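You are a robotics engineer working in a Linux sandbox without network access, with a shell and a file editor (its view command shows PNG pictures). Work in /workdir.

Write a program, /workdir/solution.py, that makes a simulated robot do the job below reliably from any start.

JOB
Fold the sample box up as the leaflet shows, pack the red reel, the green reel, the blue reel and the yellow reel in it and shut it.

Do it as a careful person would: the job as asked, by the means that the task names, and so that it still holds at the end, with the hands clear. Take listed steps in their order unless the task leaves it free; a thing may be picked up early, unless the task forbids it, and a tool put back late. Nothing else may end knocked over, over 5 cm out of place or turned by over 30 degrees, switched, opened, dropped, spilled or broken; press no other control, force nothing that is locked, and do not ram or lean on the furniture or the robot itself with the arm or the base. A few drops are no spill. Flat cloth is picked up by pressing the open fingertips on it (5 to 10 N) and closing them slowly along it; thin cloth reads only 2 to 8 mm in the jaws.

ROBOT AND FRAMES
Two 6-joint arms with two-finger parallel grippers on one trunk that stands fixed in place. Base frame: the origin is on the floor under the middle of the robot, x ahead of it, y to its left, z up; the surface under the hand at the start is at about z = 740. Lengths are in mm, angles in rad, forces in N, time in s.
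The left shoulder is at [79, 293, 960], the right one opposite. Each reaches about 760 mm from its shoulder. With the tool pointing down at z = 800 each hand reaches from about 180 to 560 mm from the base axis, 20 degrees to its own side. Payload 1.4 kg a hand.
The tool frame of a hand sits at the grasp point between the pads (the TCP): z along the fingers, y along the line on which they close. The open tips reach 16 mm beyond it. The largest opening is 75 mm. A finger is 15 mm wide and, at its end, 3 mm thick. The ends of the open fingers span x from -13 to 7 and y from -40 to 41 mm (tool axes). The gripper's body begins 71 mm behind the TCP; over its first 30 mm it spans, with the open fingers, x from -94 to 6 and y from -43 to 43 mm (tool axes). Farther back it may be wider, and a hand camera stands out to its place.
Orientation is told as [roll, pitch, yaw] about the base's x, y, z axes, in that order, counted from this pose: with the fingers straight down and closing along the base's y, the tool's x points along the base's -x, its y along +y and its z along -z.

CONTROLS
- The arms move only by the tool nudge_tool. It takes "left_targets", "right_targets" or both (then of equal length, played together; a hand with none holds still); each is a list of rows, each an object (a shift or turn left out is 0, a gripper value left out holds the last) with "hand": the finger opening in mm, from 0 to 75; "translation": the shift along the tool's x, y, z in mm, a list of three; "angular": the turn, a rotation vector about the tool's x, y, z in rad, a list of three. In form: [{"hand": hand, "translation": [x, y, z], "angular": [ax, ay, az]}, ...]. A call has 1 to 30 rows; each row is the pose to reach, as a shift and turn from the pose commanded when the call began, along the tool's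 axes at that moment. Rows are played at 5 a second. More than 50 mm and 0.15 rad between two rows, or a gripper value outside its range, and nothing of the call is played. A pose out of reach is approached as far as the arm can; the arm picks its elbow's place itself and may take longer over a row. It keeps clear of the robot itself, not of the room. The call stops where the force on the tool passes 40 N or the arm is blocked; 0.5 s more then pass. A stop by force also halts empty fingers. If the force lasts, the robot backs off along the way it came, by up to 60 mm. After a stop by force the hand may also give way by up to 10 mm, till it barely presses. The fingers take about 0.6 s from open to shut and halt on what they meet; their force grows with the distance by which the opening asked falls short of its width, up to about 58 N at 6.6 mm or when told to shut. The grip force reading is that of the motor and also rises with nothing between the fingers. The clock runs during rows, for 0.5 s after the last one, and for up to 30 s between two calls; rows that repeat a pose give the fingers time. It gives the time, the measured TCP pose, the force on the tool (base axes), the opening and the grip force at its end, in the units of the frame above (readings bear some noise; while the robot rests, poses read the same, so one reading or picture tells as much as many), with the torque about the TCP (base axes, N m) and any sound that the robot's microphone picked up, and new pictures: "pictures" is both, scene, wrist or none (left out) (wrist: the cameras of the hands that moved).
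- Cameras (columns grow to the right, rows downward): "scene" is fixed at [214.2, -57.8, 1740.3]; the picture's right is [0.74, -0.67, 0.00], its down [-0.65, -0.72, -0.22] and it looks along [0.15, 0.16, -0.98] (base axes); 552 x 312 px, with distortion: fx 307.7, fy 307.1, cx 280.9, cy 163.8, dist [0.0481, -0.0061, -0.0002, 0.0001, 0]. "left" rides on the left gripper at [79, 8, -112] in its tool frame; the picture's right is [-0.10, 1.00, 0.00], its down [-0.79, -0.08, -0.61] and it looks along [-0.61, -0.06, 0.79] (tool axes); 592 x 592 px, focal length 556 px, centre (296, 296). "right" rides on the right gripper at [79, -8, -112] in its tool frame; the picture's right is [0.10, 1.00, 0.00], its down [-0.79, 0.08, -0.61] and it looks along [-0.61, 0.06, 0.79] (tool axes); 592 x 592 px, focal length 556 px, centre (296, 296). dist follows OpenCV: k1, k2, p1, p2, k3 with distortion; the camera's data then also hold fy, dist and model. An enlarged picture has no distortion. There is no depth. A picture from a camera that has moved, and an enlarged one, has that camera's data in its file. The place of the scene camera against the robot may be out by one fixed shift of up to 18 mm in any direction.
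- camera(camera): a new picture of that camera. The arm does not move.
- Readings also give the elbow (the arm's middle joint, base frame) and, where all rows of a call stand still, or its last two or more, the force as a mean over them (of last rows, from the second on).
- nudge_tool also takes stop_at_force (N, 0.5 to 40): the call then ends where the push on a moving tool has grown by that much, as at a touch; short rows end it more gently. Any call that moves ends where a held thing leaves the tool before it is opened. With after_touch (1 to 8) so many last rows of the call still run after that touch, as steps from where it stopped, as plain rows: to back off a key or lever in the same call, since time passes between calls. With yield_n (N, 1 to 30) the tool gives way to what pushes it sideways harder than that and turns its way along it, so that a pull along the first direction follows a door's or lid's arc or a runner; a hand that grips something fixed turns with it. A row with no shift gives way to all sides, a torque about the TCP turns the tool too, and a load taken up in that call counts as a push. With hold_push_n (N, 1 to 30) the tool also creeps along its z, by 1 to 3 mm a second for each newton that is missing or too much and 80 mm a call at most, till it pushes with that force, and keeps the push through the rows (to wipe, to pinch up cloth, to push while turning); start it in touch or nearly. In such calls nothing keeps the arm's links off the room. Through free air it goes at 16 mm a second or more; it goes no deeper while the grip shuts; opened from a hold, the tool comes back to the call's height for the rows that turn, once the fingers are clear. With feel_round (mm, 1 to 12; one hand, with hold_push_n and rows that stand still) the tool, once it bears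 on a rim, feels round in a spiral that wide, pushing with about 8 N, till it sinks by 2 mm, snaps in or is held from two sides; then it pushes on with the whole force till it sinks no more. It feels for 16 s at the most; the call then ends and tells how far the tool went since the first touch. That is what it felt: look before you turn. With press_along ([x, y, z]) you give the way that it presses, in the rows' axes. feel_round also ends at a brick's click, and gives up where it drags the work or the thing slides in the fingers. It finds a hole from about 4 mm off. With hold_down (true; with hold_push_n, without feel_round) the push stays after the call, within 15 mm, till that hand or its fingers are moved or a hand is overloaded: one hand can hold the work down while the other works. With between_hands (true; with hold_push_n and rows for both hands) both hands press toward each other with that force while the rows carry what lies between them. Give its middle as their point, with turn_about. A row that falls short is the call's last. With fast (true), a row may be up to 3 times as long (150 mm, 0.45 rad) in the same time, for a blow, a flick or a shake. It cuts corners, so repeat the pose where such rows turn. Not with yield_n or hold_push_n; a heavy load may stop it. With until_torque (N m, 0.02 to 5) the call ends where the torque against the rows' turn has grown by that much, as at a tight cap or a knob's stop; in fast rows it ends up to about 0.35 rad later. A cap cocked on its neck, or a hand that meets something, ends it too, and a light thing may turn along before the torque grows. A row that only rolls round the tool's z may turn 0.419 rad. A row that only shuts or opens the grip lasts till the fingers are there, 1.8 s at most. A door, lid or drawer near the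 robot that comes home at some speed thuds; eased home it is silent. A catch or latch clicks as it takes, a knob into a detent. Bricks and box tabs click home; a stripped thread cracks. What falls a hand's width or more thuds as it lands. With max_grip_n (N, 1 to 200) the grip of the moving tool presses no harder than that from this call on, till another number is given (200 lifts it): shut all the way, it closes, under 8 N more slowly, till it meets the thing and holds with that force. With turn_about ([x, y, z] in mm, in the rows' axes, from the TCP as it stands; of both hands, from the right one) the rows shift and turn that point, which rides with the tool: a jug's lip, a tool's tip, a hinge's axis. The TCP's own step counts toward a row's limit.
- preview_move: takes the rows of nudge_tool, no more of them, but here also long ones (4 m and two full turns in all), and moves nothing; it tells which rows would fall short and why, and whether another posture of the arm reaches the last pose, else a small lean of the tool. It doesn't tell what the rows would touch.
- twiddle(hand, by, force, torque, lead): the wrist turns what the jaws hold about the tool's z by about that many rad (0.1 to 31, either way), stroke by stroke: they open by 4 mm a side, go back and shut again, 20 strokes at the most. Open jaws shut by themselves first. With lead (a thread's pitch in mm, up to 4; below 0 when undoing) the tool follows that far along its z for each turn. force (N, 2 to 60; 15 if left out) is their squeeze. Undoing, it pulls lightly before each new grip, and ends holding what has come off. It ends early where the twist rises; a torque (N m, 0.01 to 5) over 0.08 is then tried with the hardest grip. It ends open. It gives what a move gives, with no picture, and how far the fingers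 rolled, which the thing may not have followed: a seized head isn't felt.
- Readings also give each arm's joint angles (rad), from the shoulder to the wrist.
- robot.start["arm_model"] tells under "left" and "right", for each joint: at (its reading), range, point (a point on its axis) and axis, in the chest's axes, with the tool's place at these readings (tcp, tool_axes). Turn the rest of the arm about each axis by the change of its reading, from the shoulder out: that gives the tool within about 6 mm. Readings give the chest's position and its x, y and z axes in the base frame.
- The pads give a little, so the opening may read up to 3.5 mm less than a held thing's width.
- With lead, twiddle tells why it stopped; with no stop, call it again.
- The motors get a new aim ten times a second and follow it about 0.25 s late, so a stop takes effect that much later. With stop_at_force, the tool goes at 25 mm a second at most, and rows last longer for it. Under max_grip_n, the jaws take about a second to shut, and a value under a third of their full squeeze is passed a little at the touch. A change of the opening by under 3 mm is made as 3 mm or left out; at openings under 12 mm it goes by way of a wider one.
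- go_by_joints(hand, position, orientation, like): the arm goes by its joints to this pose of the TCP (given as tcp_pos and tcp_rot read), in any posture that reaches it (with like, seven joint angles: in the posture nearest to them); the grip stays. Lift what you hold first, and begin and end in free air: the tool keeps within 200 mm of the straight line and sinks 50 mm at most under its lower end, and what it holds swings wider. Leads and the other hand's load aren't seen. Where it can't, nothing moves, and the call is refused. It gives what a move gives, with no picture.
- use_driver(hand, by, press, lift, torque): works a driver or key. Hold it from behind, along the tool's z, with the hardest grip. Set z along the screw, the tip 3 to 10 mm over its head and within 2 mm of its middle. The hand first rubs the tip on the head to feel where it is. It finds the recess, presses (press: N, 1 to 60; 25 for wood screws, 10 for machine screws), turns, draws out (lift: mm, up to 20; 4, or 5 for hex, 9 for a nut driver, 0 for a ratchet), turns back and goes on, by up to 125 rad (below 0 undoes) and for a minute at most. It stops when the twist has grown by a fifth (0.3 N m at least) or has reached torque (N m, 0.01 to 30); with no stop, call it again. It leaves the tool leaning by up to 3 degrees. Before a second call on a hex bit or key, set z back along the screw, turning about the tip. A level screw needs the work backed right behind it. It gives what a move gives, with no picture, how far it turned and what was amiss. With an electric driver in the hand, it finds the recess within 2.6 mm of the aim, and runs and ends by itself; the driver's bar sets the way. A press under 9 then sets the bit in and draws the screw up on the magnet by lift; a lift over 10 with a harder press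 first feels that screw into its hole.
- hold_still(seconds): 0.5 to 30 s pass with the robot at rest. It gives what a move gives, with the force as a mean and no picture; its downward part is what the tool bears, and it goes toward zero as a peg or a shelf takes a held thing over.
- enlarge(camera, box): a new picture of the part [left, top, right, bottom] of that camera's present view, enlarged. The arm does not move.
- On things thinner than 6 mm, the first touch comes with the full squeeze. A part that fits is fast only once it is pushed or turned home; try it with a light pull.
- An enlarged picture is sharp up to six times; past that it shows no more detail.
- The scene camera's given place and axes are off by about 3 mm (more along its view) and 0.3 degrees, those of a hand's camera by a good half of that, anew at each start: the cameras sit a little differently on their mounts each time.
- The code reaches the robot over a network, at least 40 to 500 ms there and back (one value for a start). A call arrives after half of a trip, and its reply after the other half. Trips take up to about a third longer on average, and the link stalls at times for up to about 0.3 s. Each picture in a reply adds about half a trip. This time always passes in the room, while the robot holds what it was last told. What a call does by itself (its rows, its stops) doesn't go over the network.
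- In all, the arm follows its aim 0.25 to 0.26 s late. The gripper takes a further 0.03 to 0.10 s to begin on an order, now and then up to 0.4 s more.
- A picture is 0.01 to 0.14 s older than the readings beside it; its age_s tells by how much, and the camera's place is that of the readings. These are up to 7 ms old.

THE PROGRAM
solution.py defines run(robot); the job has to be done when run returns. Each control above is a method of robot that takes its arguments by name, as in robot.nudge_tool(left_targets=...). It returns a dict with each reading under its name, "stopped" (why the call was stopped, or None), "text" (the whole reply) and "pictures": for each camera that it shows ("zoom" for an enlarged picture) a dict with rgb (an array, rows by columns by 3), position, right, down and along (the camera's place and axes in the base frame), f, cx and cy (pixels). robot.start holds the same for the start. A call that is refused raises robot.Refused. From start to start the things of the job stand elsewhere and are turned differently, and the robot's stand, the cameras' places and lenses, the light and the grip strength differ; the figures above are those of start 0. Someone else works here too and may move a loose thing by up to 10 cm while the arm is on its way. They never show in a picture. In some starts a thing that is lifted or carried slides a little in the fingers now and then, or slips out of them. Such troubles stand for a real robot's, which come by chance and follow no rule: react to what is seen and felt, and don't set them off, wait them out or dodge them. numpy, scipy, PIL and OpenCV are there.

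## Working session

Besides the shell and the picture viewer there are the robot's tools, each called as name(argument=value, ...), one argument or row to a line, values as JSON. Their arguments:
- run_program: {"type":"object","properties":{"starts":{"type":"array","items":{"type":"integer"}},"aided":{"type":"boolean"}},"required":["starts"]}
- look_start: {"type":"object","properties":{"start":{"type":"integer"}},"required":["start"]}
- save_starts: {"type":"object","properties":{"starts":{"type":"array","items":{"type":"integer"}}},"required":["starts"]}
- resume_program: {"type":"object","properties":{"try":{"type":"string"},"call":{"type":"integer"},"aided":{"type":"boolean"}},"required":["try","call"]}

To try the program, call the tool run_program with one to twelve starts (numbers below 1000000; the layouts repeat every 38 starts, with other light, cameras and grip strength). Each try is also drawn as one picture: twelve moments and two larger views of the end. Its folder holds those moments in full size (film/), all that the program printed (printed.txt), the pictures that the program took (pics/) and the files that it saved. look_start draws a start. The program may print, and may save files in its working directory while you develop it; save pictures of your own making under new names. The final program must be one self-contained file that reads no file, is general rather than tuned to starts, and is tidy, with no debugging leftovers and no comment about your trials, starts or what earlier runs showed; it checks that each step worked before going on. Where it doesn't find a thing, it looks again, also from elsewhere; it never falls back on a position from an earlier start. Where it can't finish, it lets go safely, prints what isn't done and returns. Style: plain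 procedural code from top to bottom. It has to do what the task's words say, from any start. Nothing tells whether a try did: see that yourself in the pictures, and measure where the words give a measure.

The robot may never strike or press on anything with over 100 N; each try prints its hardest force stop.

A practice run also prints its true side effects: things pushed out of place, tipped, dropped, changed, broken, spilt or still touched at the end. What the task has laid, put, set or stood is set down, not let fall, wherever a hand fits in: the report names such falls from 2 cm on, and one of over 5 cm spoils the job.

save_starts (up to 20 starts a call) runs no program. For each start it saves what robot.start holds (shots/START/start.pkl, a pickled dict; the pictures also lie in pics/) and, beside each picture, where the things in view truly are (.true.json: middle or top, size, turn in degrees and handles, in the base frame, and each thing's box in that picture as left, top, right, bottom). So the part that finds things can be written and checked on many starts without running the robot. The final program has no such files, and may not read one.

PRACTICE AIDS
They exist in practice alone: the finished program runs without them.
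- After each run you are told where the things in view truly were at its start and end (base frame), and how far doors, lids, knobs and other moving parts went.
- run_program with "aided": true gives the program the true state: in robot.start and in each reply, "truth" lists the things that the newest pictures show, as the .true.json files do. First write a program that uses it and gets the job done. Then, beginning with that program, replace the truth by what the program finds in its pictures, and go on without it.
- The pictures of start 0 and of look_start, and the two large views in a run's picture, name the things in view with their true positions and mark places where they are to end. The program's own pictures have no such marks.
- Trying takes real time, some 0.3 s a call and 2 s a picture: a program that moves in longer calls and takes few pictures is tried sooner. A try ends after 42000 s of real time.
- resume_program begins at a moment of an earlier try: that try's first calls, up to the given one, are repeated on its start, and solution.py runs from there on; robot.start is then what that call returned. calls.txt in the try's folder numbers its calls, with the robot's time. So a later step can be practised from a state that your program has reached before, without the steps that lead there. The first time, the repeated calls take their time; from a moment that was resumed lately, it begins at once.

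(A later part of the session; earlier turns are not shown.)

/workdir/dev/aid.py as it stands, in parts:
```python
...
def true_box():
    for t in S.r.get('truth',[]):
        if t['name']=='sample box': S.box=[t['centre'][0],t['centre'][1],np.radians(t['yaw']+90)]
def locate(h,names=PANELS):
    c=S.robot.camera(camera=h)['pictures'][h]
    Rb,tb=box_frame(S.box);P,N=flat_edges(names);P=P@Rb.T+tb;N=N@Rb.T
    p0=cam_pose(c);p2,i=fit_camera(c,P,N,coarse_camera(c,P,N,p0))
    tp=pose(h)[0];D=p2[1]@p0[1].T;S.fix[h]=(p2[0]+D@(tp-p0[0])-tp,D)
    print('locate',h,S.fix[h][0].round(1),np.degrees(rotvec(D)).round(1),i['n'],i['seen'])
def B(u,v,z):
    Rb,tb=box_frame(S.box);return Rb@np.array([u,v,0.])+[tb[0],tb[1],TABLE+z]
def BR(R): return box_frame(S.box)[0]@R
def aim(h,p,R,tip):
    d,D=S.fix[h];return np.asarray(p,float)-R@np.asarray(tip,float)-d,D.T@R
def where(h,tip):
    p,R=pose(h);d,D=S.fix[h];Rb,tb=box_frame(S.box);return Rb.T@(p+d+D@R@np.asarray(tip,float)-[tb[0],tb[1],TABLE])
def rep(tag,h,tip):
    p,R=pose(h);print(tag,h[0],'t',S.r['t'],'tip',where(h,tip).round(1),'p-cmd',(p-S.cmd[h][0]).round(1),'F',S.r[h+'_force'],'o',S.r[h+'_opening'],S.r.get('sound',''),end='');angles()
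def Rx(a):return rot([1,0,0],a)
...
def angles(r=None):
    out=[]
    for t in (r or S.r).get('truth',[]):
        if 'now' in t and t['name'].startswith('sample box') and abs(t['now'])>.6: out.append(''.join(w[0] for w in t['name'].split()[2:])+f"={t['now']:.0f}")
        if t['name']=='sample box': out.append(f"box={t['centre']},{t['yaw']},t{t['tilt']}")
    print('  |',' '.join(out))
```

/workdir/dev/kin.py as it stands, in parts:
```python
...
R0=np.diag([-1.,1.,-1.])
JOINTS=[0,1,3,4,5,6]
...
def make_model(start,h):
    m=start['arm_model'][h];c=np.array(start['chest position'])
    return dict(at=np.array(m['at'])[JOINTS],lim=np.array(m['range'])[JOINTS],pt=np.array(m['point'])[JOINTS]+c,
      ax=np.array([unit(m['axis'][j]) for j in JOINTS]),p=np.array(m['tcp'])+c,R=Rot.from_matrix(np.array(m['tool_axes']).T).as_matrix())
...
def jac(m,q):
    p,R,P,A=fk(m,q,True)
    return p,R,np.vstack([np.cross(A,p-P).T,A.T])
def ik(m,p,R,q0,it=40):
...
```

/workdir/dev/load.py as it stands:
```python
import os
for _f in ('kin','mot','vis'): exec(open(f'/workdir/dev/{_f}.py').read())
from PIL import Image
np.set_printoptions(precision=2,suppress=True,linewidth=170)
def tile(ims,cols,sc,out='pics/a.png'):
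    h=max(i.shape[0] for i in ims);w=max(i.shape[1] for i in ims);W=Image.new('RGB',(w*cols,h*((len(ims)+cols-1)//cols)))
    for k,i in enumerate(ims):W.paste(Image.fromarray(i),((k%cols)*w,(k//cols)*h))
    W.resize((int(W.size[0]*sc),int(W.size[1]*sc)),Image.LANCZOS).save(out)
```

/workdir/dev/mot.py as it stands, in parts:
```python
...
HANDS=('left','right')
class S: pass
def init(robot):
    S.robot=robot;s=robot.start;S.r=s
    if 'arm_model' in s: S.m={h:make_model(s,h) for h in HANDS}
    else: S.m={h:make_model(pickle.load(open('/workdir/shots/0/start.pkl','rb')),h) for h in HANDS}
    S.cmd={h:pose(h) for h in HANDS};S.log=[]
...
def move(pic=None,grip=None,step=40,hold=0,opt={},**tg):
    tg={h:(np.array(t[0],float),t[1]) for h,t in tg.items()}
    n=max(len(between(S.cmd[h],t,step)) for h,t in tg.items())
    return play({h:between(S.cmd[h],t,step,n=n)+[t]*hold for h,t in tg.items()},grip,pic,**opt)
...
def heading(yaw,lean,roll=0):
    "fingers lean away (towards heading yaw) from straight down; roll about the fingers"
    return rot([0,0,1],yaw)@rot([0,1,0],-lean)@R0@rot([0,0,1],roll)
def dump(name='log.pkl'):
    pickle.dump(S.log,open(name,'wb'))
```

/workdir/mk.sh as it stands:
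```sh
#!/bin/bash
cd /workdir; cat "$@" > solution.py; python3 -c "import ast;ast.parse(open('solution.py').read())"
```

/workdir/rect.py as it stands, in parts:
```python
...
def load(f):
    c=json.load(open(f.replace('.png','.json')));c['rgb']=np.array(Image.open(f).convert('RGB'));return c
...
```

View /workdir/pics/a.png

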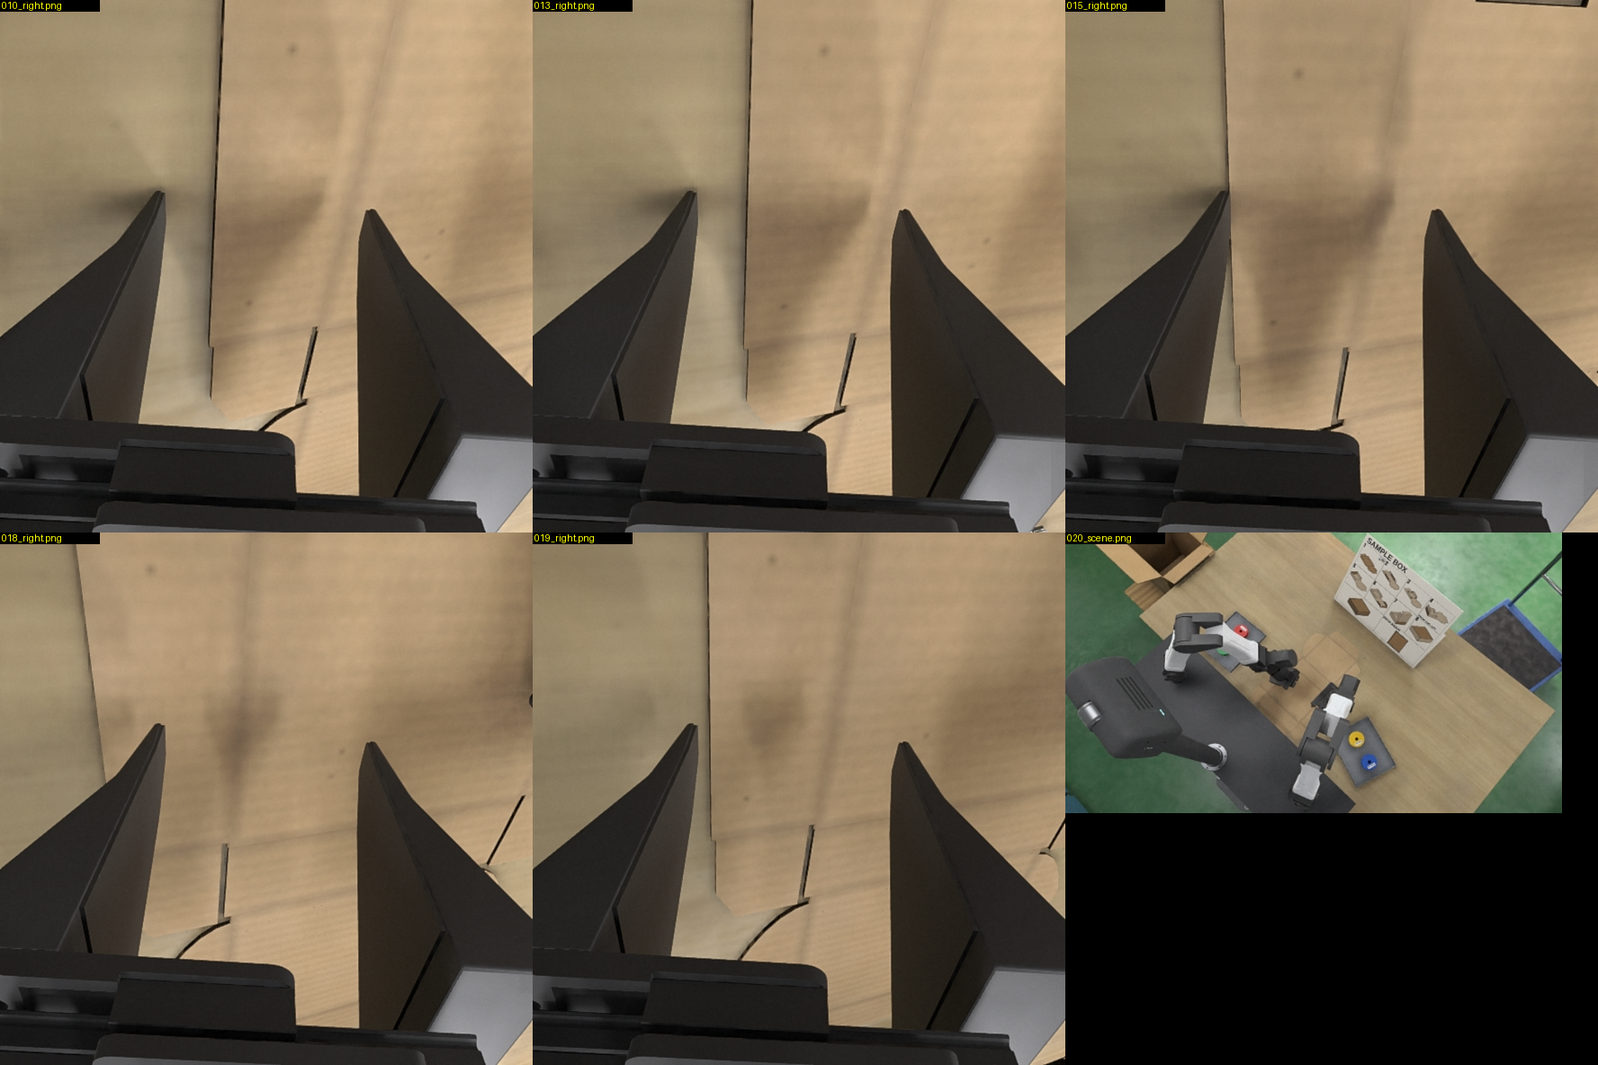

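```bash
cd /workdir; cat > dev/e3.py <<'EOF'
def run(robot):
    init(robot);true_box()
    move(left=(B(0,280,160),BR(heading(-.6,.0))),right=(B(10,-100,90),BR(R0)),hold=2,grip={'left':0,'right':68})
    locate('right')
    robot.camera(camera='scene')
    def go(v,z,phi,o,tag,pic=None,step=6,**opt):
        TI=(2,o/2,16);RR=BR(Rx(-phi)@R0)
        move(pic,right=aim('right',B(0,v,z),RR,TI),hold=1,step=step,grip={'right':o},opt=opt)
        o=S.r['right_opening'];print(where('right',(2,-o/2,16)).round(1),S.r['right_grasp_force'],end=' ');rep(tag,'right',(2,o/2,16))
    go(-68,20,.04,68,'above',step=30)
    go(-68,-12,.04,68,'down','wrist')
    go(-68,-12,.04,62,'close')
    go(-68,-12,.04,56,'close','wrist')
    go(-68,-12,.1,53,'roll')
    go(-68,-12,.2,53,'roll','wrist')
    go(-68,-12,.3,50,'roll')
    go(-68,-12,.4,50,'roll','wrist')
    go(-68,-12,.5,47,'roll','wrist')
    go(-68,-12,.5,70,'open','wrist')
    S.r=robot.hold_still(seconds=5);angles()
    dump()
EOF
./mk.sh dev/kin.py dev/mot.py dev/vis.py dev/aid.py dev/e3.py
```

```text
(no output)
```

run_program(
  starts=[7],
  aided=true,
)

```text
start 7: the program ran to its end; ended at 21 s after 14 calls; force stops 0; side effects: sample box is still touched; picture: runs/007_start7/film.png
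truly, at the start (base frame, mm): sample box middle [306.0, -21.0, 741.0], turned -90.0 degrees; reel middle [336.0, 304.0, 754.0], turned 93.0 degrees; sample box inside top [307.0, -21.0, 743.0], turned -90.0 degrees; reel middle [246.0, 299.0, 754.0], turned 93.0 degrees; reel middle [303.0, -382.0, 754.0], turned -19.0 degrees; reel middle [332.0, -297.0, 754.0], turned -19.0 degrees; sample box left side middle [305.0, 85.0, 741.0], turned to -0.0 degrees (shut 90.0, open 0.0); sample box right back ear middle [401.0, -126.0, 741.0], turned to 0.0 degrees (shut 90.0, open 0.0); sample box right side middle [306.0, -126.0, 741.0], turned to -0.0 degrees (shut 90.0, open 0.0); sample box left back ear middle [400.0, 85.0, 741.0], turned to 0.0 degrees (shut 90.0, open 0.0); sample box left front ear middle [207.0, 84.0, 741.0], turned to -0.0 degrees (shut 90.0, open 0.0); sample box back wall middle [401.0, -20.0, 741.0], turned to -0.0 degrees (shut 90.0, open 0.0); sample box right lid wing middle [495.0, -115.0, 741.0], turned to 0.0 degrees (shut 90.0, open 0.0); sample box right front ear middle [209.0, -127.0, 741.0], turned to -0.0 degrees (shut 90.0, open 0.0); sample box front wall middle [210.0, -21.0, 741.0], turned to -0.0 degrees (shut 90.0, open 0.0); second sample tray middle [318.0, -340.0, 746.0], turned -19.0 degrees
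truly, at the end (base frame, mm): sample box middle [305.0, -25.0, 741.0], turned -89.0 degrees; reel middle [336.0, 304.0, 754.0], turned 93.0 degrees; sample box inside top [307.0, -25.0, 743.0], turned -89.0 degrees; reel middle [246.0, 299.0, 754.0], turned 93.0 degrees; reel middle [303.0, -382.0, 754.0], turned -19.0 degrees; reel middle [332.0, -297.0, 754.0], turned -19.0 degrees; sample box right side middle [307.0, -130.0, 742.0], turned to 0.0 degrees (shut 90.0, open 0.0); sample box right back ear middle [402.0, -129.0, 742.0], turned to 0.0 degrees (shut 90.0, open 0.0); sample box back wall middle [401.0, -23.0, 742.0], turned to 0.0 degrees (shut 90.0, open 0.0); sample box front wall middle [210.0, -26.0, 742.0], turned to 0.0 degrees (shut 90.0, open 0.0); sample box wall top middle [182.0, -26.0, 742.0], turned to 0.0 degrees (shut 90.0, open 0.0); first sample tray middle [291.0, 301.0, 746.0], turned 93.0 degrees; sample box inner wall middle [155.0, -27.0, 742.0], turned to -0.0 degrees (shut 90.0, open 0.0); sample box right lid wing middle [496.0, -117.0, 742.0], turned to 0.0 degrees (shut 90.0, open 0.0); sample box left side middle [304.0, 81.0, 742.0], turned to 0.0 degrees (shut 90.0, open 0.0); sample box lid middle [492.0, -22.0, 742.0], turned to -0.0 degrees (shut 90.0, open 0.0)
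truly, parts that move: sample box left side turns from 90 (shut) to 0 (open) degrees: -0 at the start, -0 to -0 on the way, 0 at the end; sample box right back ear turns from 90 (shut) to 0 (open) degrees: 0 at the start, 0 to 0 on the way, 0 at the end; sample box right side turns from 90 (shut) to 0 (open) degrees: -0 at the start, -0 to -0 on the way, 0 at the end; sample box left back ear turns from 90 (shut) to 0 (open) degrees: 0 at the start, 0 to 0 on the way, 0 at the end; sample box left front ear turns from 90 (shut) to 0 (open) degrees: -0 at the start, -0 to -0 on the way, -0 at the end; sample box back wall turns from 90 (shut) to 0 (open) degrees: -0 at the start, -0 to -0 on the way, 0 at the end; sample box right lid wing turns from 90 (shut) to 0 (open) degrees: 0 at the start, 0 to 0 on the way, 0 at the end; sample box right front ear turns from 90 (shut) to 0 (open) degrees: -0 at the start, -0 to -0 on the way, 0 at the end
locate right [ 0.4 -1.6 -1.8] [-0.6 -0.7 -3. ] 168 177
[   2.9 -133.4   26.9] 0.0 above r t 4.1 tip [  3.5 -65.4  24.9] p-cmd [3.  2.4 4.6] F [0.4, -0.1, 1.6] o 68.0   | box=[306.0, -21.0, 741.0],-90.0,t0
[   2.5 -133.4    3.9] 0.1 down r t 6.2 tip [  2.8 -65.4   1.9] p-cmd [ 2.5  2.4 13.6] F [-1.9, -1.0, 8.3] o 68.0   | box=[306.0, -21.0, 741.0],-90.0,t0
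[   2.9 -128.3    3.2] 0.1 close r t 7.4 tip [  3.  -66.7   1.9] p-cmd [ 2.8  1.2 13.3] F [-1.7, -3.7, 9.2] o 61.6   | box=[306.0, -22.0, 741.0],-90.0,t0
[   2.7 -123.4    2.9] 0.1 close r t 8.4 tip [  2.8 -67.9   1.7] p-cmd [ 2.7 -0.  13.2] F [-2.9, -5.3, 8.3] o 55.5   | box=[305.0, -23.0, 741.0],-89.0,t0
[   2.8 -120.5    6.4] 0.1 roll r t 9.6 tip [  2.6 -68.3   1.8] p-cmd [ 2.5 -0.2 13.5] F [-1.8, -3.9, 8.9] o 52.4   | box=[305.0, -23.0, 741.0],-89.0,t0
[   2.7 -120.1   12.4] 0.0 roll r t 10.7 tip [  2.4 -68.6   2.6] p-cmd [ 2.5 -0.6 14.3] F [-0.6, -3.2, 9.1] o 52.4   | box=[305.0, -23.0, 741.0],-89.0,t0
[   2.5 -116.3   17.1] 0.1 roll r t 11.9 tip [  2.  -69.4   3.1] p-cmd [ 2.2 -1.1 14.8] F [-2.0, -4.3, 8.9] o 49.0   | box=[305.0, -24.0, 741.0],-89.0,t0
[   1.8 -115.1   22.7] 0.0 roll r t 12.9 tip [  1.3 -69.9   3.8] p-cmd [ 1.5 -1.6 15.6] F [-2.5, -2.9, 7.4] o 49.0   | box=[305.0, -24.0, 741.0],-89.0,t0
[   1.6 -111.    27.1] 0.0 roll r t 14.1 tip [  0.9 -70.8   4.8] p-cmd [ 1.2 -2.1 16.6] F [-1.9, -3.2, 6.5] o 46.0   | box=[305.0, -25.0, 741.0],-89.0,t0
[   3.6 -131.6   39.6] 0.1 open r t 15.4 tip [  2.5 -71.6   4.5] p-cmd [ 2.9 -2.4 17. ] F [3.3, 3.8, 8.2] o 69.5   | box=[305.0, -25.0, 741.0],-89.0,t0
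  | box=[305.0, -25.0, 741.0],-89.0,t0
```

```bash
cd /workdir; cat > dev/e2.py <<'EOF'
def run(robot):
    init(robot);true_box()
    move(left=(B(0,90,110),BR(heading(-1.3,.3))),right=(B(-20,-130,100),BR(Rx(.35)@R0)),hold=2,grip={'left':0,'right':60})
    locate('right')
    locate('left')
    robot.camera(camera='scene')
    TL=(2,0,16);RL=BR(heading(-1.3,.5))
    TR=(2,-30,16);RR=BR(Rx(.25)@R0)
    move(left=aim('left',B(0,50,20),RL,TL),right=aim('right',B(0,-133,20),RR,TR),hold=1)
    move(left=aim('left',B(0,50,-12),RL,TL),right=aim('right',B(0,-133,-10),RR,TR),step=8,hold=1);rep('down','left',TL);rep('down','right',TR)
    move('wrist',left=aim('left',B(0,35,-12),RL,TL),step=8,hold=1);rep('drag','left',TL)
    def go(v,z,tag,pic=None,step=6):
        move(pic,right=aim('right',B(0,v,z),RR,TR),hold=1,step=step);rep(tag,'right',TR)
    go(-118,-10,'load','wrist')
    go(-115,0,'lift')
    go(-115,6,'lift')
    go(-115,12,'lift','wrist')
    go(-112,22,'lift')
    go(-105,32,'lift','wrist')
    go(-145,32,'off','wrist')
    S.r=robot.hold_still(seconds=5);rep('wait','right',TR)
    dump()
EOF
./mk.sh dev/kin.py dev/mot.py dev/vis.py dev/aid.py dev/e2.py
```

```text
(no output)
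```

run_program(
  starts=[7],
  aided=true,
)

```text
start 7: the program ran to its end; ended at 25 s after 15 calls; force stops 0; side effects: sample box is still touched; picture: runs/008_start7/film.png
truly, at the start (base frame, mm): sample box middle [306.0, -21.0, 741.0], turned -90.0 degrees; reel middle [336.0, 304.0, 754.0], turned 93.0 degrees; sample box inside top [307.0, -21.0, 743.0], turned -90.0 degrees; reel middle [246.0, 299.0, 754.0], turned 93.0 degrees; reel middle [303.0, -382.0, 754.0], turned -19.0 degrees; reel middle [332.0, -297.0, 754.0], turned -19.0 degrees; sample box left side middle [305.0, 85.0, 741.0], turned to -0.0 degrees (shut 90.0, open 0.0); sample box right back ear middle [401.0, -126.0, 741.0], turned to 0.0 degrees (shut 90.0, open 0.0); sample box right side middle [306.0, -126.0, 741.0], turned to -0.0 degrees (shut 90.0, open 0.0); sample box left back ear middle [400.0, 85.0, 741.0], turned to 0.0 degrees (shut 90.0, open 0.0); sample box left front ear middle [207.0, 84.0, 741.0], turned to -0.0 degrees (shut 90.0, open 0.0); sample box back wall middle [401.0, -20.0, 741.0], turned to -0.0 degrees (shut 90.0, open 0.0); sample box right lid wing middle [495.0, -115.0, 741.0], turned to 0.0 degrees (shut 90.0, open 0.0); sample box right front ear middle [209.0, -127.0, 741.0], turned to -0.0 degrees (shut 90.0, open 0.0); sample box front wall middle [210.0, -21.0, 741.0], turned to -0.0 degrees (shut 90.0, open 0.0); second sample tray middle [318.0, -340.0, 746.0], turned -19.0 degrees
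truly, at the end (base frame, mm): sample box middle [308.0, -28.0, 741.0], turned -89.0 degrees; reel middle [336.0, 304.0, 754.0], turned 93.0 degrees; sample box inside top [310.0, -28.0, 743.0], turned -89.0 degrees; reel middle [246.0, 299.0, 754.0], turned 93.0 degrees; reel middle [303.0, -382.0, 754.0], turned -19.0 degrees; reel middle [332.0, -297.0, 754.0], turned -19.0 degrees; sample box right side middle [309.0, -133.0, 742.0], turned to 0.4 degrees (shut 90.0, open 0.0); sample box left side middle [307.0, 78.0, 742.0], turned to 0.0 degrees (shut 90.0, open 0.0); sample box left back ear middle [402.0, 79.0, 742.0], turned to 0.0 degrees (shut 90.0, open 0.0); sample box right back ear middle [405.0, -132.0, 742.0], turned to 0.0 degrees (shut 90.0, open 0.0); sample box right front ear middle [212.0, -134.0, 742.0], turned to 0.0 degrees (shut 90.0, open 0.0); sample box back wall middle [404.0, -26.0, 741.0], turned to 0.0 degrees (shut 90.0, open 0.0); sample box left front ear middle [210.0, 77.0, 742.0], turned to 0.0 degrees (shut 90.0, open 0.0); sample box front wall middle [212.0, -29.0, 742.0], turned to 0.0 degrees (shut 90.0, open 0.0); sample box wall top middle [185.0, -29.0, 742.0], turned to -0.0 degrees (shut 90.0, open 0.0); sample box inner wall middle [158.0, -29.0, 742.0], turned to -0.0 degrees (shut 90.0, open 0.0)
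truly, parts that move: sample box left side turns from 90 (shut) to 0 (open) degrees: -0 at the start, -0 to -0 on the way, 0 at the end; sample box right back ear turns from 90 (shut) to 0 (open) degrees: 0 at the start, 0 to 0 on the way, 0 at the end; sample box right side turns from 90 (shut) to 0 (open) degrees: -0 at the start, -0 to 2.8 on the way, 0.4 at the end; sample box left back ear turns from 90 (shut) to 0 (open) degrees: 0 at the start, 0 to 0 on the way, 0 at the end; sample box left front ear turns from 90 (shut) to 0 (open) degrees: -0 at the start, -0 to -0 on the way, 0 at the end; sample box back wall turns from 90 (shut) to 0 (open) degrees: -0 at the start, -0 to -0 on the way, 0 at the end; sample box right lid wing turns from 90 (shut) to 0 (open) degrees: 0 at the start, 0 to 0 on the way, 0 at the end; sample box right front ear turns from 90 (shut) to 0 (open) degrees: -0 at the start, -0 to -0 on the way, 0 at the end
locate right [-1.6  0.2  0.2] [-1.3  0.3 -2.6] 207 219
locate left [ 0.2 -1.3 -2. ] [-1.  -0.2  0.7] 277 281
down l t 8.0 tip [ 5.2 47.9  1.8] p-cmd [ 4.9 -2.1 13.7] F [-1.1, 4.0, 10.2] o 0.0   | box=[306.0, -22.0, 741.0],-90.0,t0
down r t 8.0 tip [   3.6 -131.3    0.9] p-cmd [ 3.4  1.5 11.1] F [-1.5, -1.4, 10.1] o 60.0   | box=[306.0, -22.0, 741.0],-90.0,t0
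drag l t 9.3 tip [ 6.2 42.9  1.8] p-cmd [ 5.9  7.6 13.8] F [-4.1, 8.8, 14.0] o 0.0   | box=[308.0, -26.0, 741.0],-89.0,t0
load r t 10.9 tip [   3.5 -130.2    0.9] p-cmd [  3.5 -11.4  10.1] F [2.4, -6.3, 9.9] o 60.0   | box=[308.0, -26.0, 741.0],-89.0,t0
lift r t 12.2 tip [   3.4 -130.     1.3] p-cmd [  3.2 -14.    0.2] F [1.4, -5.8, 4.9] o 60.0   | box=[308.0, -26.0, 741.0],-89.0,t0
lift r t 13.3 tip [   3.5 -130.1    1.6] p-cmd [  3.3 -14.1  -5.5] F [2.6, -3.1, -1.2] o 60.4   | box=[308.0, -26.0, 741.0],-89.0,t0
lift r t 14.4 tip [   3.2 -130.     4.2] p-cmd [  3.  -14.   -8.9] F [2.4, -3.8, -3.3] o 60.4   | box=[308.0, -26.0, 741.0],-89.0,t0 rs=3
lift r t 15.7 tip [  -1.7 -118.7   16. ] p-cmd [-1.7 -6.2 -6.6] F [1.1, -1.4, -2.3] o 60.0   | box=[308.0, -26.0, 741.0],-89.0,t0
lift r t 17.2 tip [  -2.2 -110.7   25.3] p-cmd [-2.1 -5.3 -7.2] F [0.5, 0.5, -5.3] o 60.0   | box=[308.0, -26.0, 741.0],-89.0,t0
off r t 19.6 tip [   0.5 -144.3   28.8] p-cmd [ 0.5  0.9 -3.4] F [2.3, 0.9, -2.0] o 60.0   | box=[308.0, -27.0, 741.0],-89.0,t0
wait r t 25.4 tip [   0.4 -144.4   28.9] p-cmd [ 0.4  0.8 -3.3] F [2.0, 1.1, -0.9] o 60.0   | box=[308.0, -28.0, 741.0],-89.0,t0
```

```bash
cd /workdir; cat > dev/e2.py <<'EOF'
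def run(robot):
    init(robot);true_box()
    move(left=(B(0,90,110),BR(heading(-1.3,.3))),right=(B(-20,-130,100),BR(Rx(.35)@R0)),hold=2,grip={'left':0,'right':60})
    locate('right')
    locate('left')
    robot.camera(camera='scene')
    TL=(2,0,16);RL=BR(heading(-1.3,.5))
    TR=(2,-30,16);RR=BR(Rx(.15)@R0)
    move(left=aim('left',B(0,55,20),RL,TL),right=aim('right',B(0,-133,20),RR,TR),hold=1)
    move(left=aim('left',B(0,55,-30),RL,TL),right=aim('right',B(0,-133,-10),RR,TR),step=8,hold=1);rep('down','left',TL);rep('down','right',TR)
    move(left=aim('left',B(0,35,-30),RL,TL),step=8,hold=1);rep('drag','left',TL)
    def go(v,z,tag,pic=None,step=6):
        move(pic,right=aim('right',B(0,v,z),RR,TR),hold=1,step=step);rep(tag,'right',TR)
    go(-98,-10,'load')
    go(-98,25,'lift','wrist',step=20)
    go(-145,25,'off','wrist')
    S.r=robot.hold_still(seconds=5);rep('wait','right',TR)
    dump()
EOF
./mk.sh dev/kin.py dev/mot.py dev/vis.py dev/aid.py dev/e2.py
```

```text
(no output)
```

run_program(
  starts=[7],
  aided=true,
)

```text
start 7: the program ran to its end; ended at 22 s after 11 calls; force stops 0; side effects: sample box is still touched; picture: runs/009_start7/film.png
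truly, at the start (base frame, mm): sample box middle [306.0, -21.0, 741.0], turned -90.0 degrees; reel middle [336.0, 304.0, 754.0], turned 93.0 degrees; sample box inside top [307.0, -21.0, 743.0], turned -90.0 degrees; reel middle [246.0, 299.0, 754.0], turned 93.0 degrees; reel middle [303.0, -382.0, 754.0], turned -19.0 degrees; reel middle [332.0, -297.0, 754.0], turned -19.0 degrees; sample box left side middle [305.0, 85.0, 741.0], turned to -0.0 degrees (shut 90.0, open 0.0); sample box right back ear middle [401.0, -126.0, 741.0], turned to 0.0 degrees (shut 90.0, open 0.0); sample box right side middle [306.0, -126.0, 741.0], turned to -0.0 degrees (shut 90.0, open 0.0); sample box left back ear middle [400.0, 85.0, 741.0], turned to 0.0 degrees (shut 90.0, open 0.0); sample box left front ear middle [207.0, 84.0, 741.0], turned to -0.0 degrees (shut 90.0, open 0.0); sample box back wall middle [401.0, -20.0, 741.0], turned to -0.0 degrees (shut 90.0, open 0.0); sample box right lid wing middle [495.0, -115.0, 741.0], turned to 0.0 degrees (shut 90.0, open 0.0); sample box right front ear middle [209.0, -127.0, 741.0], turned to -0.0 degrees (shut 90.0, open 0.0); sample box front wall middle [210.0, -21.0, 741.0], turned to -0.0 degrees (shut 90.0, open 0.0); second sample tray middle [318.0, -340.0, 746.0], turned -19.0 degrees
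truly, at the end (base frame, mm): sample box middle [312.0, -32.0, 741.0], turned -90.0 degrees; reel middle [336.0, 304.0, 754.0], turned 93.0 degrees; sample box inside top [314.0, -32.0, 743.0], turned -90.0 degrees; reel middle [246.0, 299.0, 754.0], turned 93.0 degrees; reel middle [303.0, -382.0, 754.0], turned -19.0 degrees; reel middle [332.0, -297.0, 754.0], turned -19.0 degrees; sample box right side middle [312.0, -138.0, 742.0], turned to 0.0 degrees (shut 90.0, open 0.0); sample box left side middle [311.0, 74.0, 742.0], turned to 0.1 degrees (shut 90.0, open 0.0); sample box right front ear middle [215.0, -138.0, 742.0], turned to 0.0 degrees (shut 90.0, open 0.0); sample box left back ear middle [407.0, 74.0, 742.0], turned to 0.0 degrees (shut 90.0, open 0.0); sample box right back ear middle [408.0, -137.0, 742.0], turned to 0.0 degrees (shut 90.0, open 0.0); sample box left front ear middle [214.0, 73.0, 742.0], turned to 0.0 degrees (shut 90.0, open 0.0); sample box back wall middle [408.0, -31.0, 742.0], turned to 0.0 degrees (shut 90.0, open 0.0); sample box front wall middle [216.0, -32.0, 742.0], turned to 0.0 degrees (shut 90.0, open 0.0); sample box wall top middle [189.0, -32.0, 742.0], turned to -0.0 degrees (shut 90.0, open 0.0); sample box inner wall middle [162.0, -33.0, 742.0], turned to -0.0 degrees (shut 90.0, open 0.0)
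truly, parts that move: sample box left side turns from 90 (shut) to 0 (open) degrees: -0 at the start, -0 to 0.1 on the way, 0.1 at the end; sample box right back ear turns from 90 (shut) to 0 (open) degrees: 0 at the start, 0 to 0 on the way, 0 at the end; sample box right side turns from 90 (shut) to 0 (open) degrees: -0 at the start, -0 to -0 on the way, 0 at the end; sample box left back ear turns from 90 (shut) to 0 (open) degrees: 0 at the start, 0 to 0 on the way, 0 at the end; sample box left front ear turns from 90 (shut) to 0 (open) degrees: -0 at the start, -0 to -0 on the way, 0 at the end; sample box back wall turns from 90 (shut) to 0 (open) degrees: -0 at the start, -0 to -0 on the way, 0 at the end; sample box right lid wing turns from 90 (shut) to 0 (open) degrees: 0 at the start, 0 to 0 on the way, 0 at the end; sample box right front ear turns from 90 (shut) to 0 (open) degrees: -0 at the start, -0 to -0 on the way, 0 at the end
locate right [-1.6  0.2  0.2] [-1.3  0.3 -2.6] 207 219
locate left [ 0.2 -1.3 -2. ] [-1.  -0.2  0.8] 276 280
down l t 8.5 tip [ 7.5 48.9  0.6] p-cmd [ 7.1 -5.7 30.4] F [-5.4, 10.1, 27.7] o 0.0   | box=[309.0, -26.0, 741.0],-90.0,t0
down r t 8.5 tip [   2.1 -131.6    0.7] p-cmd [ 1.9  1.2 11. ] F [-2.4, -1.6, 8.7] o 60.0   | box=[309.0, -26.0, 741.0],-90.0,t0
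drag l t 10.0 tip [ 6.3 48.5 -1.1] p-cmd [ 6.1 13.1 29. ] F [-7.7, 15.4, 31.6] o 0.0   | box=[309.0, -26.0, 741.0],-90.0,t0
load r t 12.0 tip [   1.8 -129.3    0.7] p-cmd [  1.6 -29.4   7.8] F [-0.9, -9.2, 8.6] o 60.4   | box=[309.0, -26.0, 741.0],-90.0,t0
lift r t 13.3 tip [  -5.2 -108.    18. ] p-cmd [-5.2 -9.4 -7.8] F [-0.3, 0.2, -3.5] o 60.0   | box=[309.0, -26.0, 741.0],-90.0,t0
off r t 15.9 tip [  -2.  -146.6   22.6] p-cmd [-1.8 -1.4 -2.8] F [4.4, 2.1, -1.6] o 60.0   | box=[311.0, -30.0, 741.0],-90.0,t0
wait r t 21.6 tip [  -2.2 -146.8   22.5] p-cmd [-1.9 -1.6 -2.8] F [2.2, 2.1, -0.9] o 60.0   | box=[312.0, -32.0, 741.0],-90.0,t0
```

```bash
cd /workdir; cat > dev/e2.py <<'EOF'
def run(robot):
    init(robot);true_box()
    move(left=(B(0,90,110),BR(heading(-1.3,.3))),right=(B(-20,-130,100),BR(Rx(.35)@R0)),hold=2,grip={'left':0,'right':60})
    locate('right')
    locate('left')
    robot.camera(camera='scene')
    TL=(2,0,16);RL=BR(heading(-1.0,.15))
    TR=(2,-30,16);RR=BR(Rx(.15)@R0)
    move(left=aim('left',B(0,70,20),RL,TL),right=aim('right',B(0,-135,20),RR,TR),hold=1)
    move(left=aim('left',B(0,70,-18),RL,TL),step=8,hold=1);rep('down','left',TL)
    def go(v,z,tag,pic=None,step=6):
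        move(pic,right=aim('right',B(0,v,z),RR,TR),hold=1,step=step);rep(tag,'right',TR)
    def up(): return [t['now'] for t in S.r['truth'] if t['name']=='sample box right side'][0]
    for phi,dv,st in((.15,30,20),(0.,30,20),(.4,30,20),(.15,45,40),(.7,30,20)):
        RR=BR(Rx(phi)@R0);true_box();print(phi,dv,st)
        go(-135,20,'above',step=30)
        go(-135,-8,'down')
        go(-128+dv,-3,'load',step=10)
        go(-128+dv,25,'lift',step=st)
        if up()>5:break
    robot.camera(camera='right');robot.camera(camera='scene')
    go(-145,25,'off','wrist')
    S.r=robot.hold_still(seconds=5);rep('wait','right',TR)
    dump()
EOF
./mk.sh dev/kin.py dev/mot.py dev/vis.py dev/aid.py dev/e2.py
```

```text
(no output)
```

run_program(
  starts=[7],
  aided=true,
)

```text
start 7: the program ran to its end; ended at 47 s after 30 calls; force stops 0; side effects: sample box is still touched; sample box right side is still touched; picture: runs/010_start7/film.png
truly, at the start (base frame, mm): sample box middle [306.0, -21.0, 741.0], turned -90.0 degrees; reel middle [336.0, 304.0, 754.0], turned 93.0 degrees; sample box inside top [307.0, -21.0, 743.0], turned -90.0 degrees; reel middle [246.0, 299.0, 754.0], turned 93.0 degrees; reel middle [303.0, -382.0, 754.0], turned -19.0 degrees; reel middle [332.0, -297.0, 754.0], turned -19.0 degrees; sample box left side middle [305.0, 85.0, 741.0], turned to -0.0 degrees (shut 90.0, open 0.0); sample box right back ear middle [401.0, -126.0, 741.0], turned to 0.0 degrees (shut 90.0, open 0.0); sample box right side middle [306.0, -126.0, 741.0], turned to -0.0 degrees (shut 90.0, open 0.0); sample box left back ear middle [400.0, 85.0, 741.0], turned to 0.0 degrees (shut 90.0, open 0.0); sample box left front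 ear middle [207.0, 84.0, 741.0], turned to -0.0 degrees (shut 90.0, open 0.0); sample box back wall middle [401.0, -20.0, 741.0], turned to -0.0 degrees (shut 90.0, open 0.0); sample box right lid wing middle [495.0, -115.0, 741.0], turned to 0.0 degrees (shut 90.0, open 0.0); sample box right front ear middle [209.0, -127.0, 741.0], turned to -0.0 degrees (shut 90.0, open 0.0); sample box front wall middle [210.0, -21.0, 741.0], turned to -0.0 degrees (shut 90.0, open 0.0); second sample tray middle [318.0, -340.0, 746.0], turned -19.0 degrees
truly, at the end (base frame, mm): sample box middle [306.0, 1.0, 741.0], turned -92.0 degrees; reel middle [336.0, 304.0, 754.0], turned 93.0 degrees; sample box inside top [307.0, 1.0, 743.0], turned -92.0 degrees; reel middle [246.0, 299.0, 754.0], turned 93.0 degrees; reel middle [303.0, -382.0, 754.0], turned -19.0 degrees; reel middle [332.0, -297.0, 754.0], turned -19.0 degrees; sample box right side middle [302.0, -105.0, 741.0], turned to -0.0 degrees (shut 90.0, open 0.0); sample box left side middle [309.0, 106.0, 742.0], turned to 1.0 degrees (shut 90.0, open 0.0); sample box right back ear middle [397.0, -108.0, 742.0], turned to 0.5 degrees (shut 90.0, open 0.0); sample box right front ear middle [204.0, -101.0, 742.0], turned to 0.4 degrees (shut 90.0, open 0.0); sample box left back ear middle [405.0, 103.0, 742.0], turned to -0.0 degrees (shut 90.0, open 0.0); sample box left front ear middle [212.0, 110.0, 742.0], turned to -0.0 degrees (shut 90.0, open 0.0); sample box back wall middle [401.0, -3.0, 742.0], turned to 0.0 degrees (shut 90.0, open 0.0); sample box front wall middle [210.0, 4.0, 742.0], turned to 0.1 degrees (shut 90.0, open 0.0); sample box wall top middle [183.0, 5.0, 742.0], turned to -0.0 degrees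 (shut 90.0, open 0.0); sample box inner wall middle [156.0, 6.0, 742.0], turned to -0.0 degrees (shut 90.0, open 0.0)
truly, parts that move: sample box left side turns from 90 (shut) to 0 (open) degrees: -0 at the start, -0 to 2.7 on the way, 1 at the end; sample box right back ear turns from 90 (shut) to 0 (open) degrees: 0 at the start, 0 to 0.5 on the way, 0.5 at the end; sample box right side turns from 90 (shut) to 0 (open) degrees: -0 at the start, -0.1 to 3.9 on the way, -0 at the end; sample box left back ear turns from 90 (shut) to 0 (open) degrees: 0 at the start, 0 to 0 on the way, -0 at the end; sample box left front ear turns from 90 (shut) to 0 (open) degrees: -0 at the start, -0 to -0 on the way, -0 at the end; sample box back wall turns from 90 (shut) to 0 (open) degrees: -0 at the start, -0 to 0.9 on the way, 0 at the end; sample box right lid wing turns from 90 (shut) to 0 (open) degrees: 0 at the start, 0 to 0 on the way, 0 at the end; sample box right front ear turns from 90 (shut) to 0 (open) degrees: -0 at the start, -0 to 0.4 on the way, 0.4 at the end
reach, approached as far as the arm can: row 1 (row 1: the arm would meet the other arm; short by 18.0 mm and 0.035 rad)']
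lift r t 19.5 tip [   2.2 -128.6    8.9] p-cmd [0. 0. 0.] F [-2.1, -8.0, 8.5] o 59.7   | box=[305.0, -21.0, 741.0],-90.0,t0 rs=1 ls=1
0.4 30 20
above r t 21.2 tip [   2.5 -126.     3.1] p-cmd [  2.7   8.8 -16.7] F [4.0, -0.4, 0.1] o 60.0   | box=[305.0, -21.0, 742.0],-90.0,t0 rs=1 ls=1
down r t 23.1 tip [   2.  -125.9    1.5] p-cmd [ 2.8  8.2 10.2] F [-1.6, -10.1, 25.2] o 60.0   | box=[305.0, -21.0, 741.0],-90.0,t0 rs=1 ls=1
load r t 24.7 tip [   1.5 -123.     1.9] p-cmd [  2.7 -22.6   2.7] F [-1.0, -17.1, 25.7] o 60.8   | box=[305.0, -21.0, 741.0],-90.0,t0 ls=1
lift r t 26.0 tip [  -3.8 -111.7    4.1] p-cmd [ -3.1 -11.8 -22.6] F [3.7, -5.5, -0.2] o 60.4   | box=[304.0, -8.0, 741.0],-92.0,t0 rs=1 ls=1
0.15 45 40
above r t 27.5 tip [  -1.5 -119.8    7.5] p-cmd [ -1.   14.1 -11. ] F [-2.6, -2.6, 1.6] o 60.0   | box=[304.0, -8.0, 741.0],-92.0,t0 rs=1 ls=1
down r t 29.3 tip [  -2.6 -118.8    4.1] p-cmd [-1.7 15.3 13.4] F [-4.5, -6.0, 21.0] o 60.0   | box=[304.0, -8.0, 741.0],-92.0,t0 ls=1
  !! None ['right hand out of reach, approached as far as the arm can: row 4 (row 4: the arm would meet the other arm; short by 7.0 mm and 0.0 rad)']
load r t 30.8 tip [  -3.  -116.9    4.5] p-cmd [0. 0. 0.] F [-0.5, -9.5, 18.7] o 60.4   | box=[304.0, -8.0, 741.0],-92.0,t0 ls=1
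  !! None ['right hand out of reach, approached as far as the arm can: row 1 (row 1: the arm would meet the other arm; short by 38.0 mm and 0.052 rad)']
lift r t 31.7 tip [  -3.  -116.8    4.5] p-cmd [0. 0. 0.] F [-1.5, -10.2, 18.0] o 60.4   | box=[304.0, -8.0, 741.0],-92.0,t0 ls=1
0.7 30 20
above r t 33.7 tip [   3.1 -105.7    6. ] p-cmd [  3.9  25.4 -12.8] F [-2.6, -1.5, 7.1] o 60.0   | box=[304.0, -8.0, 741.0],-92.0,t0 ls=1
down r t 35.6 tip [  2.9 -97.1   3.5] p-cmd [ 5.1 30.7 13.4] F [-3.2, -15.6, 24.3] o 59.3   | box=[304.0, -6.0, 741.0],-92.0,t0 ls=1
load r t 37.3 tip [  6.2 -68.4   4.3] p-cmd [ 7.6 23.   9.1] F [-1.3, -16.5, 17.2] o 59.7   | box=[306.0, 1.0, 741.0],-92.0,t0 ls=1
lift r t 38.5 tip [  1.2 -67.8   6.6] p-cmd [  2.   25.9 -17. ] F [2.3, -0.3, -1.4] o 60.0   | box=[306.0, 1.0, 741.0],-92.0,t0 ls=1
off r t 41.5 tip [   3.4 -107.     6. ] p-cmd [  3.9  33.  -17.5] F [2.1, 2.1, -1.2] o 60.0   | box=[306.0, 1.0, 741.0],-92.0,t0 ls=1
wait r t 47.3 tip [   3.3 -107.4    5.9] p-cmd [  3.7  32.6 -17.6] F [2.4, 2.0, -0.3] o 60.0   | box=[306.0, 1.0, 741.0],-92.0,t0 ls=1
```

```bash
cd /workdir; head -16 runs/010_start7/printed.txt | cut -c1-200
```

```text
locate right [ 0.4 -0.2  1. ] [-1.2  1.  -2.5] 202 219
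locate left [ 0.2 -1.3 -2.2] [-1.  -0.2  0.7] 277 280
down l t 8.2 tip [ 1.4 68.3  2.3] p-cmd [ 1.3 -1.6 20.3] F [-0.7, 3.5, 11.6] o 0.0   | box=[306.0, -21.0, 741.0],-90.0,t0
0.15 30 20
above r t 9.2 tip [  -2.4 -137.4   21.6] p-cmd [-2.3 -2.5  1.8] F [-5.1, -2.2, 1.6] o 60.0   | box=[306.0, -21.0, 741.0],-90.0,t0
down r t 11.1 tip [   3.2 -133.9    1.7] p-cmd [ 2.9  0.9 10. ] F [-0.5, -1.3, 7.8] o 60.0   | box=[306.0, -21.0, 741.0],-90.0,t0
load r t 12.8 tip [   0.6 -124.7    2.1] p-cmd [  0.2 -24.9   2.4] F [-2.3, -7.8, 5.2] o 60.4   | box=[305.0, -21.0, 741.0],-90.0,t0
lift r t 14.0 tip [   1.  -124.6   16. ] p-cmd [  0.7 -24.8 -11.6] F [1.2, -4.5, -3.6] o 60.4   | box=[305.0, -20.0, 745.0],-90.0,t3 rs=4 ls=3 bw=1
0.0 30 20
above r t 15.3 tip [   1.  -136.3   18.9] p-cmd [ 0.7 -1.3 -1.1] F [0.4, 1.1, -0.5] o 60.0   | box=[305.0, -21.0, 741.0],-90.0,t0 rs=1 ls=1
down r t 17.2 tip [   3.5 -133.7    3.7] p-cmd [ 3.3  1.2 11.9] F [-1.5, -2.5, 7.6] o 60.0   | box=[305.0, -21.0, 741.0],-90.0,t0 rs=1 ls=1
  !! None ['right hand out of reach, approached as far as the arm can: row 4 (row 4: the arm would meet the other arm; short by 9.0 mm and 0.0 rad)']
load r t 18.6 tip [   2.2 -128.7    8.9] p-cmd [0. 0. 0.] F [-1.7, -6.7, 7.8] o 59.7   | box=[305.0, -21.0, 741.0],-90.0,t0 rs=1 ls=1
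  !! None ['right hand out of reach, approached as far as the arm can: row 1 (row 1: the arm would meet the other arm; short by 18.0 mm and 0.035 rad)']
lift r t 19.5 tip [   2.2 -128.6    8.9] p-cmd [0. 0. 0.] F [-2.1, -8.0, 8.5] o 59.7   | box=[305.0, -21.0, 741.0],-90.0,t0 rs=1 ls=1
0.4 30 20
```

```bash
cd /workdir; cat > dev/t6.py <<'EOF'
exec(open('dev/load.py').read())
st=pickle.load(open('shots/7/start.pkl','rb'))
X=[];Y=[]
for run in('005_start0','006_start7','007_start7','008_start7','009_start7'):
    s=pickle.load(open(f"shots/{run.split('start')[1]}/start.pkl",'rb'))
    for cmd,r in pickle.load(open(f'runs/{run}/log.pkl','rb')):
        for h in HANDS:
            m=make_model(s,h);q=np.array(r[h+'_joint angles'])[JOINTS]
            qc,e,_=ik(m,*cmd[h],q);p,R,J=jac(m,q)
            tau=J.T@np.r_[np.array(r[h+'_force'])/1000,r[h+'_ft_torque']]
            X.append(q-qc);Y.append(tau)
X=np.array(X);Y=np.array(Y)
for j in range(6):
    A=np.c_[X[:,j],np.ones(len(X))];k=np.linalg.lstsq(A,Y[:,j],rcond=None)[0]
    print(j,k,'res',np.std(Y[:,j]-A@k).round(3),'free |dq|',np.percentile(np.abs(X[:80,j]),[50,90]).round(4)*1000,'tau',np.percentile(np.abs(Y[:80,j]),[50,90]),'max',np.abs(Y[:,j]).max().round(2))
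print(np.c_[X[-24:]*1000,Y[-24:]])
EOF
python3 dev/t6.py
```

```text
0 [51.8  -0.09] res 0.296 free |dq| [3.7 6.1] tau [0.11 0.4 ] max 2.18
1 [56.3  -0.05] res 0.897 free |dq| [12.1 18.9] tau [0.29 0.79] max 7.72
2 [53.38  0.09] res 0.789 free |dq| [ 6.8 20.7] tau [0.89 1.74] max 3.62
3 [15.63 -0.01] res 0.705 free |dq| [ 5.8 12.8] tau [0.56 1.17] max 3.14
4 [11.01 -0.02] res 0.177 free |dq| [ 9.7 17.2] tau [0.06 0.2 ] max 1.16
5 [7.65 0.01] res 0.091 free |dq| [ 5.2 10. ] tau [0.07 0.15] max 0.42
[[ -15.08  -49.9    -0.14   51.63   21.8    -6.39   -1.11   -3.12    0.86    1.25    0.27   -0.01]
 [ -20.07    7.17    4.33    2.01   43.69  -22.93   -1.19    0.1    -0.3    -0.3     0.67   -0.21]
 [ -15.08  -49.9    -1.14   51.63   21.8    -6.39   -1.3    -3.02    0.75    1.14    0.4    -0.03]
 [ -20.07   16.67    8.66  -10.82   44.69  -24.93   -1.31    0.69    0.13   -0.33    0.81   -0.29]
 [ -15.08  -49.9    -1.14   51.63   21.8    -6.39   -1.14   -2.56    1.35    1.51    0.38    0.01]
 [  -5.21   13.55    8.75   -7.75   15.73  -12.27   -0.54    0.54    0.17   -0.17    0.47   -0.12]
 [ -15.08  -49.9    -1.14   51.63   21.8    -6.39   -0.78   -2.8     1.04    1.39    0.2     0.05]
 [  -3.94   16.08    9.31  -10.19   13.46   -8.43    0.03    1.35    0.55   -0.3     0.37   -0.07]
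 [ -13.08  -48.9    -1.14   49.63   21.8    -6.39   -0.94   -2.69    0.98    1.32    0.25    0.04]
 [   6.86   12.68   -3.19   -8.66   10.69    8.26   -0.2     0.13   -0.68   -0.62    0.24    0.06]
 [  -2.76    8.     -6.87   10.02    5.22    5.05   -0.3    -0.53   -1.19   -0.67    0.13   -0.07]
 [   3.73    6.13   -4.36    5.64    9.75   -0.96    0.16   -0.21   -1.04   -0.65   -0.1     0.12]
 [  -4.88  -13.42   -5.28    9.47    7.5    -3.75   -0.41   -0.78   -0.57   -0.16    0.2    -0.08]
 [  -5.13  -16.98   14.35    0.59   -7.65   -7.59    0.05    0.26    1.31    0.93   -0.07   -0.1 ]
 [  -4.9   -95.06  -12.01   72.89   -4.46    3.25   -1.02   -7.21   -1.25    0.7     0.02    0.02]
 [  -3.08  -32.53   -7.78   30.19   -6.64   -6.54    0.08   -1.82    0.01    0.93   -0.18   -0.06]
 [ -26.98 -106.06   -1.04  124.39   19.81   -2.13   -1.71   -7.54    0.27    1.99    0.37    0.04]
 [  -3.08  -32.53   -7.78   30.19   -6.64   -6.54   -0.13   -1.61   -0.05    0.78    0.06   -0.08]
 [ -26.98 -106.06   -3.04  124.39   19.81   -2.13   -2.18   -7.72    0.26    1.96    0.58   -0.04]
 [ -30.89  -37.77    7.8    77.76   90.87  -38.11   -2.11   -1.35    1.07    1.58    1.16   -0.42]
 [ -26.98 -106.06   -3.04  122.39   21.81   -2.13   -1.69   -7.37    0.3     2.      0.43    0.03]
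 [  -6.89   15.17   18.31   -0.68   15.87  -17.11    0.14    1.02    0.59   -0.08    0.19   -0.05]
 [ -23.98 -104.06   -4.04  103.39   21.81   -2.13   -1.66   -7.7    -0.15    1.7     0.41    0.07]
 [   2.14   12.58   -3.32    5.36    6.74    3.06   -0.22   -0.33   -1.67   -1.1     0.14    0.12]]
```

```bash
cd /workdir; cat > dev/t7.py <<'EOF'
exec(open('dev/load.py').read())
s=pickle.load(open('shots/0/start.pkl','rb'))
for h in HANDS:
    m=make_model(s,h);prev=None;rows=[]
    for cmd,r in pickle.load(open('runs/005_start0/log.pkl','rb')):
        q=np.array(r[h+'_joint angles'])[JOINTS];qc,e,_=ik(m,*cmd[h],q)
        if prev is not None and np.abs(qc-prev).max()>.01 and 'pictures' in r and r['pictures']: rows.append(np.r_[qc-prev,(qc-q)*1000])
        prev=qc
    rows=np.array(rows)
    for j in range(6):
        print(h,j,'pos',np.round(rows[rows[:,j]>.03,6+j]).astype(int),'neg',np.round(rows[rows[:,j]<-.03,6+j]).astype(int))
EOF
python3 dev/t7.py
```

```text
left 0 pos [8 5 0 8 2 3 3 1 6] neg [-2 -5 -4 -2]
left 1 pos [  2  12   8  14  17   7 -14   5   6   7] neg [-13 -17 -12 -17]
left 2 pos [19  4  1  3  7  1] neg [ 11   6  -4 -18   4  17   2  -8]
left 3 pos [ 0 12 -1  7] neg [-19 -13   1  -5 -10 -10 -18]
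left 4 pos [-8  4  7 10] neg [-8 -4 -9]
left 5 pos [7 6 8 8 5] neg [ -7   0  -2 -12  -5 -10]
right 0 pos [ 3  5  5  4  4  4  2 -2  0] neg [ 4 -4 -3 -2 -6]
right 1 pos [  8   9  11  14   8 -15   1  19   7] neg [-16  -9 -14 -20 -14]
right 2 pos [18 -9 -8  6  9 -5  7] neg [ 3  5 -4 15  8 15 -6]
right 3 pos [-6 -8 -1 -8  4 -5  6] neg [-17  10   9  -4  -8 -20  -4]
right 4 pos [10  7  4  3] neg [  8  -9 -10]
right 5 pos [-2 15 11  8  8  8  4] neg [ -7  -4 -10 -11 -13]
```

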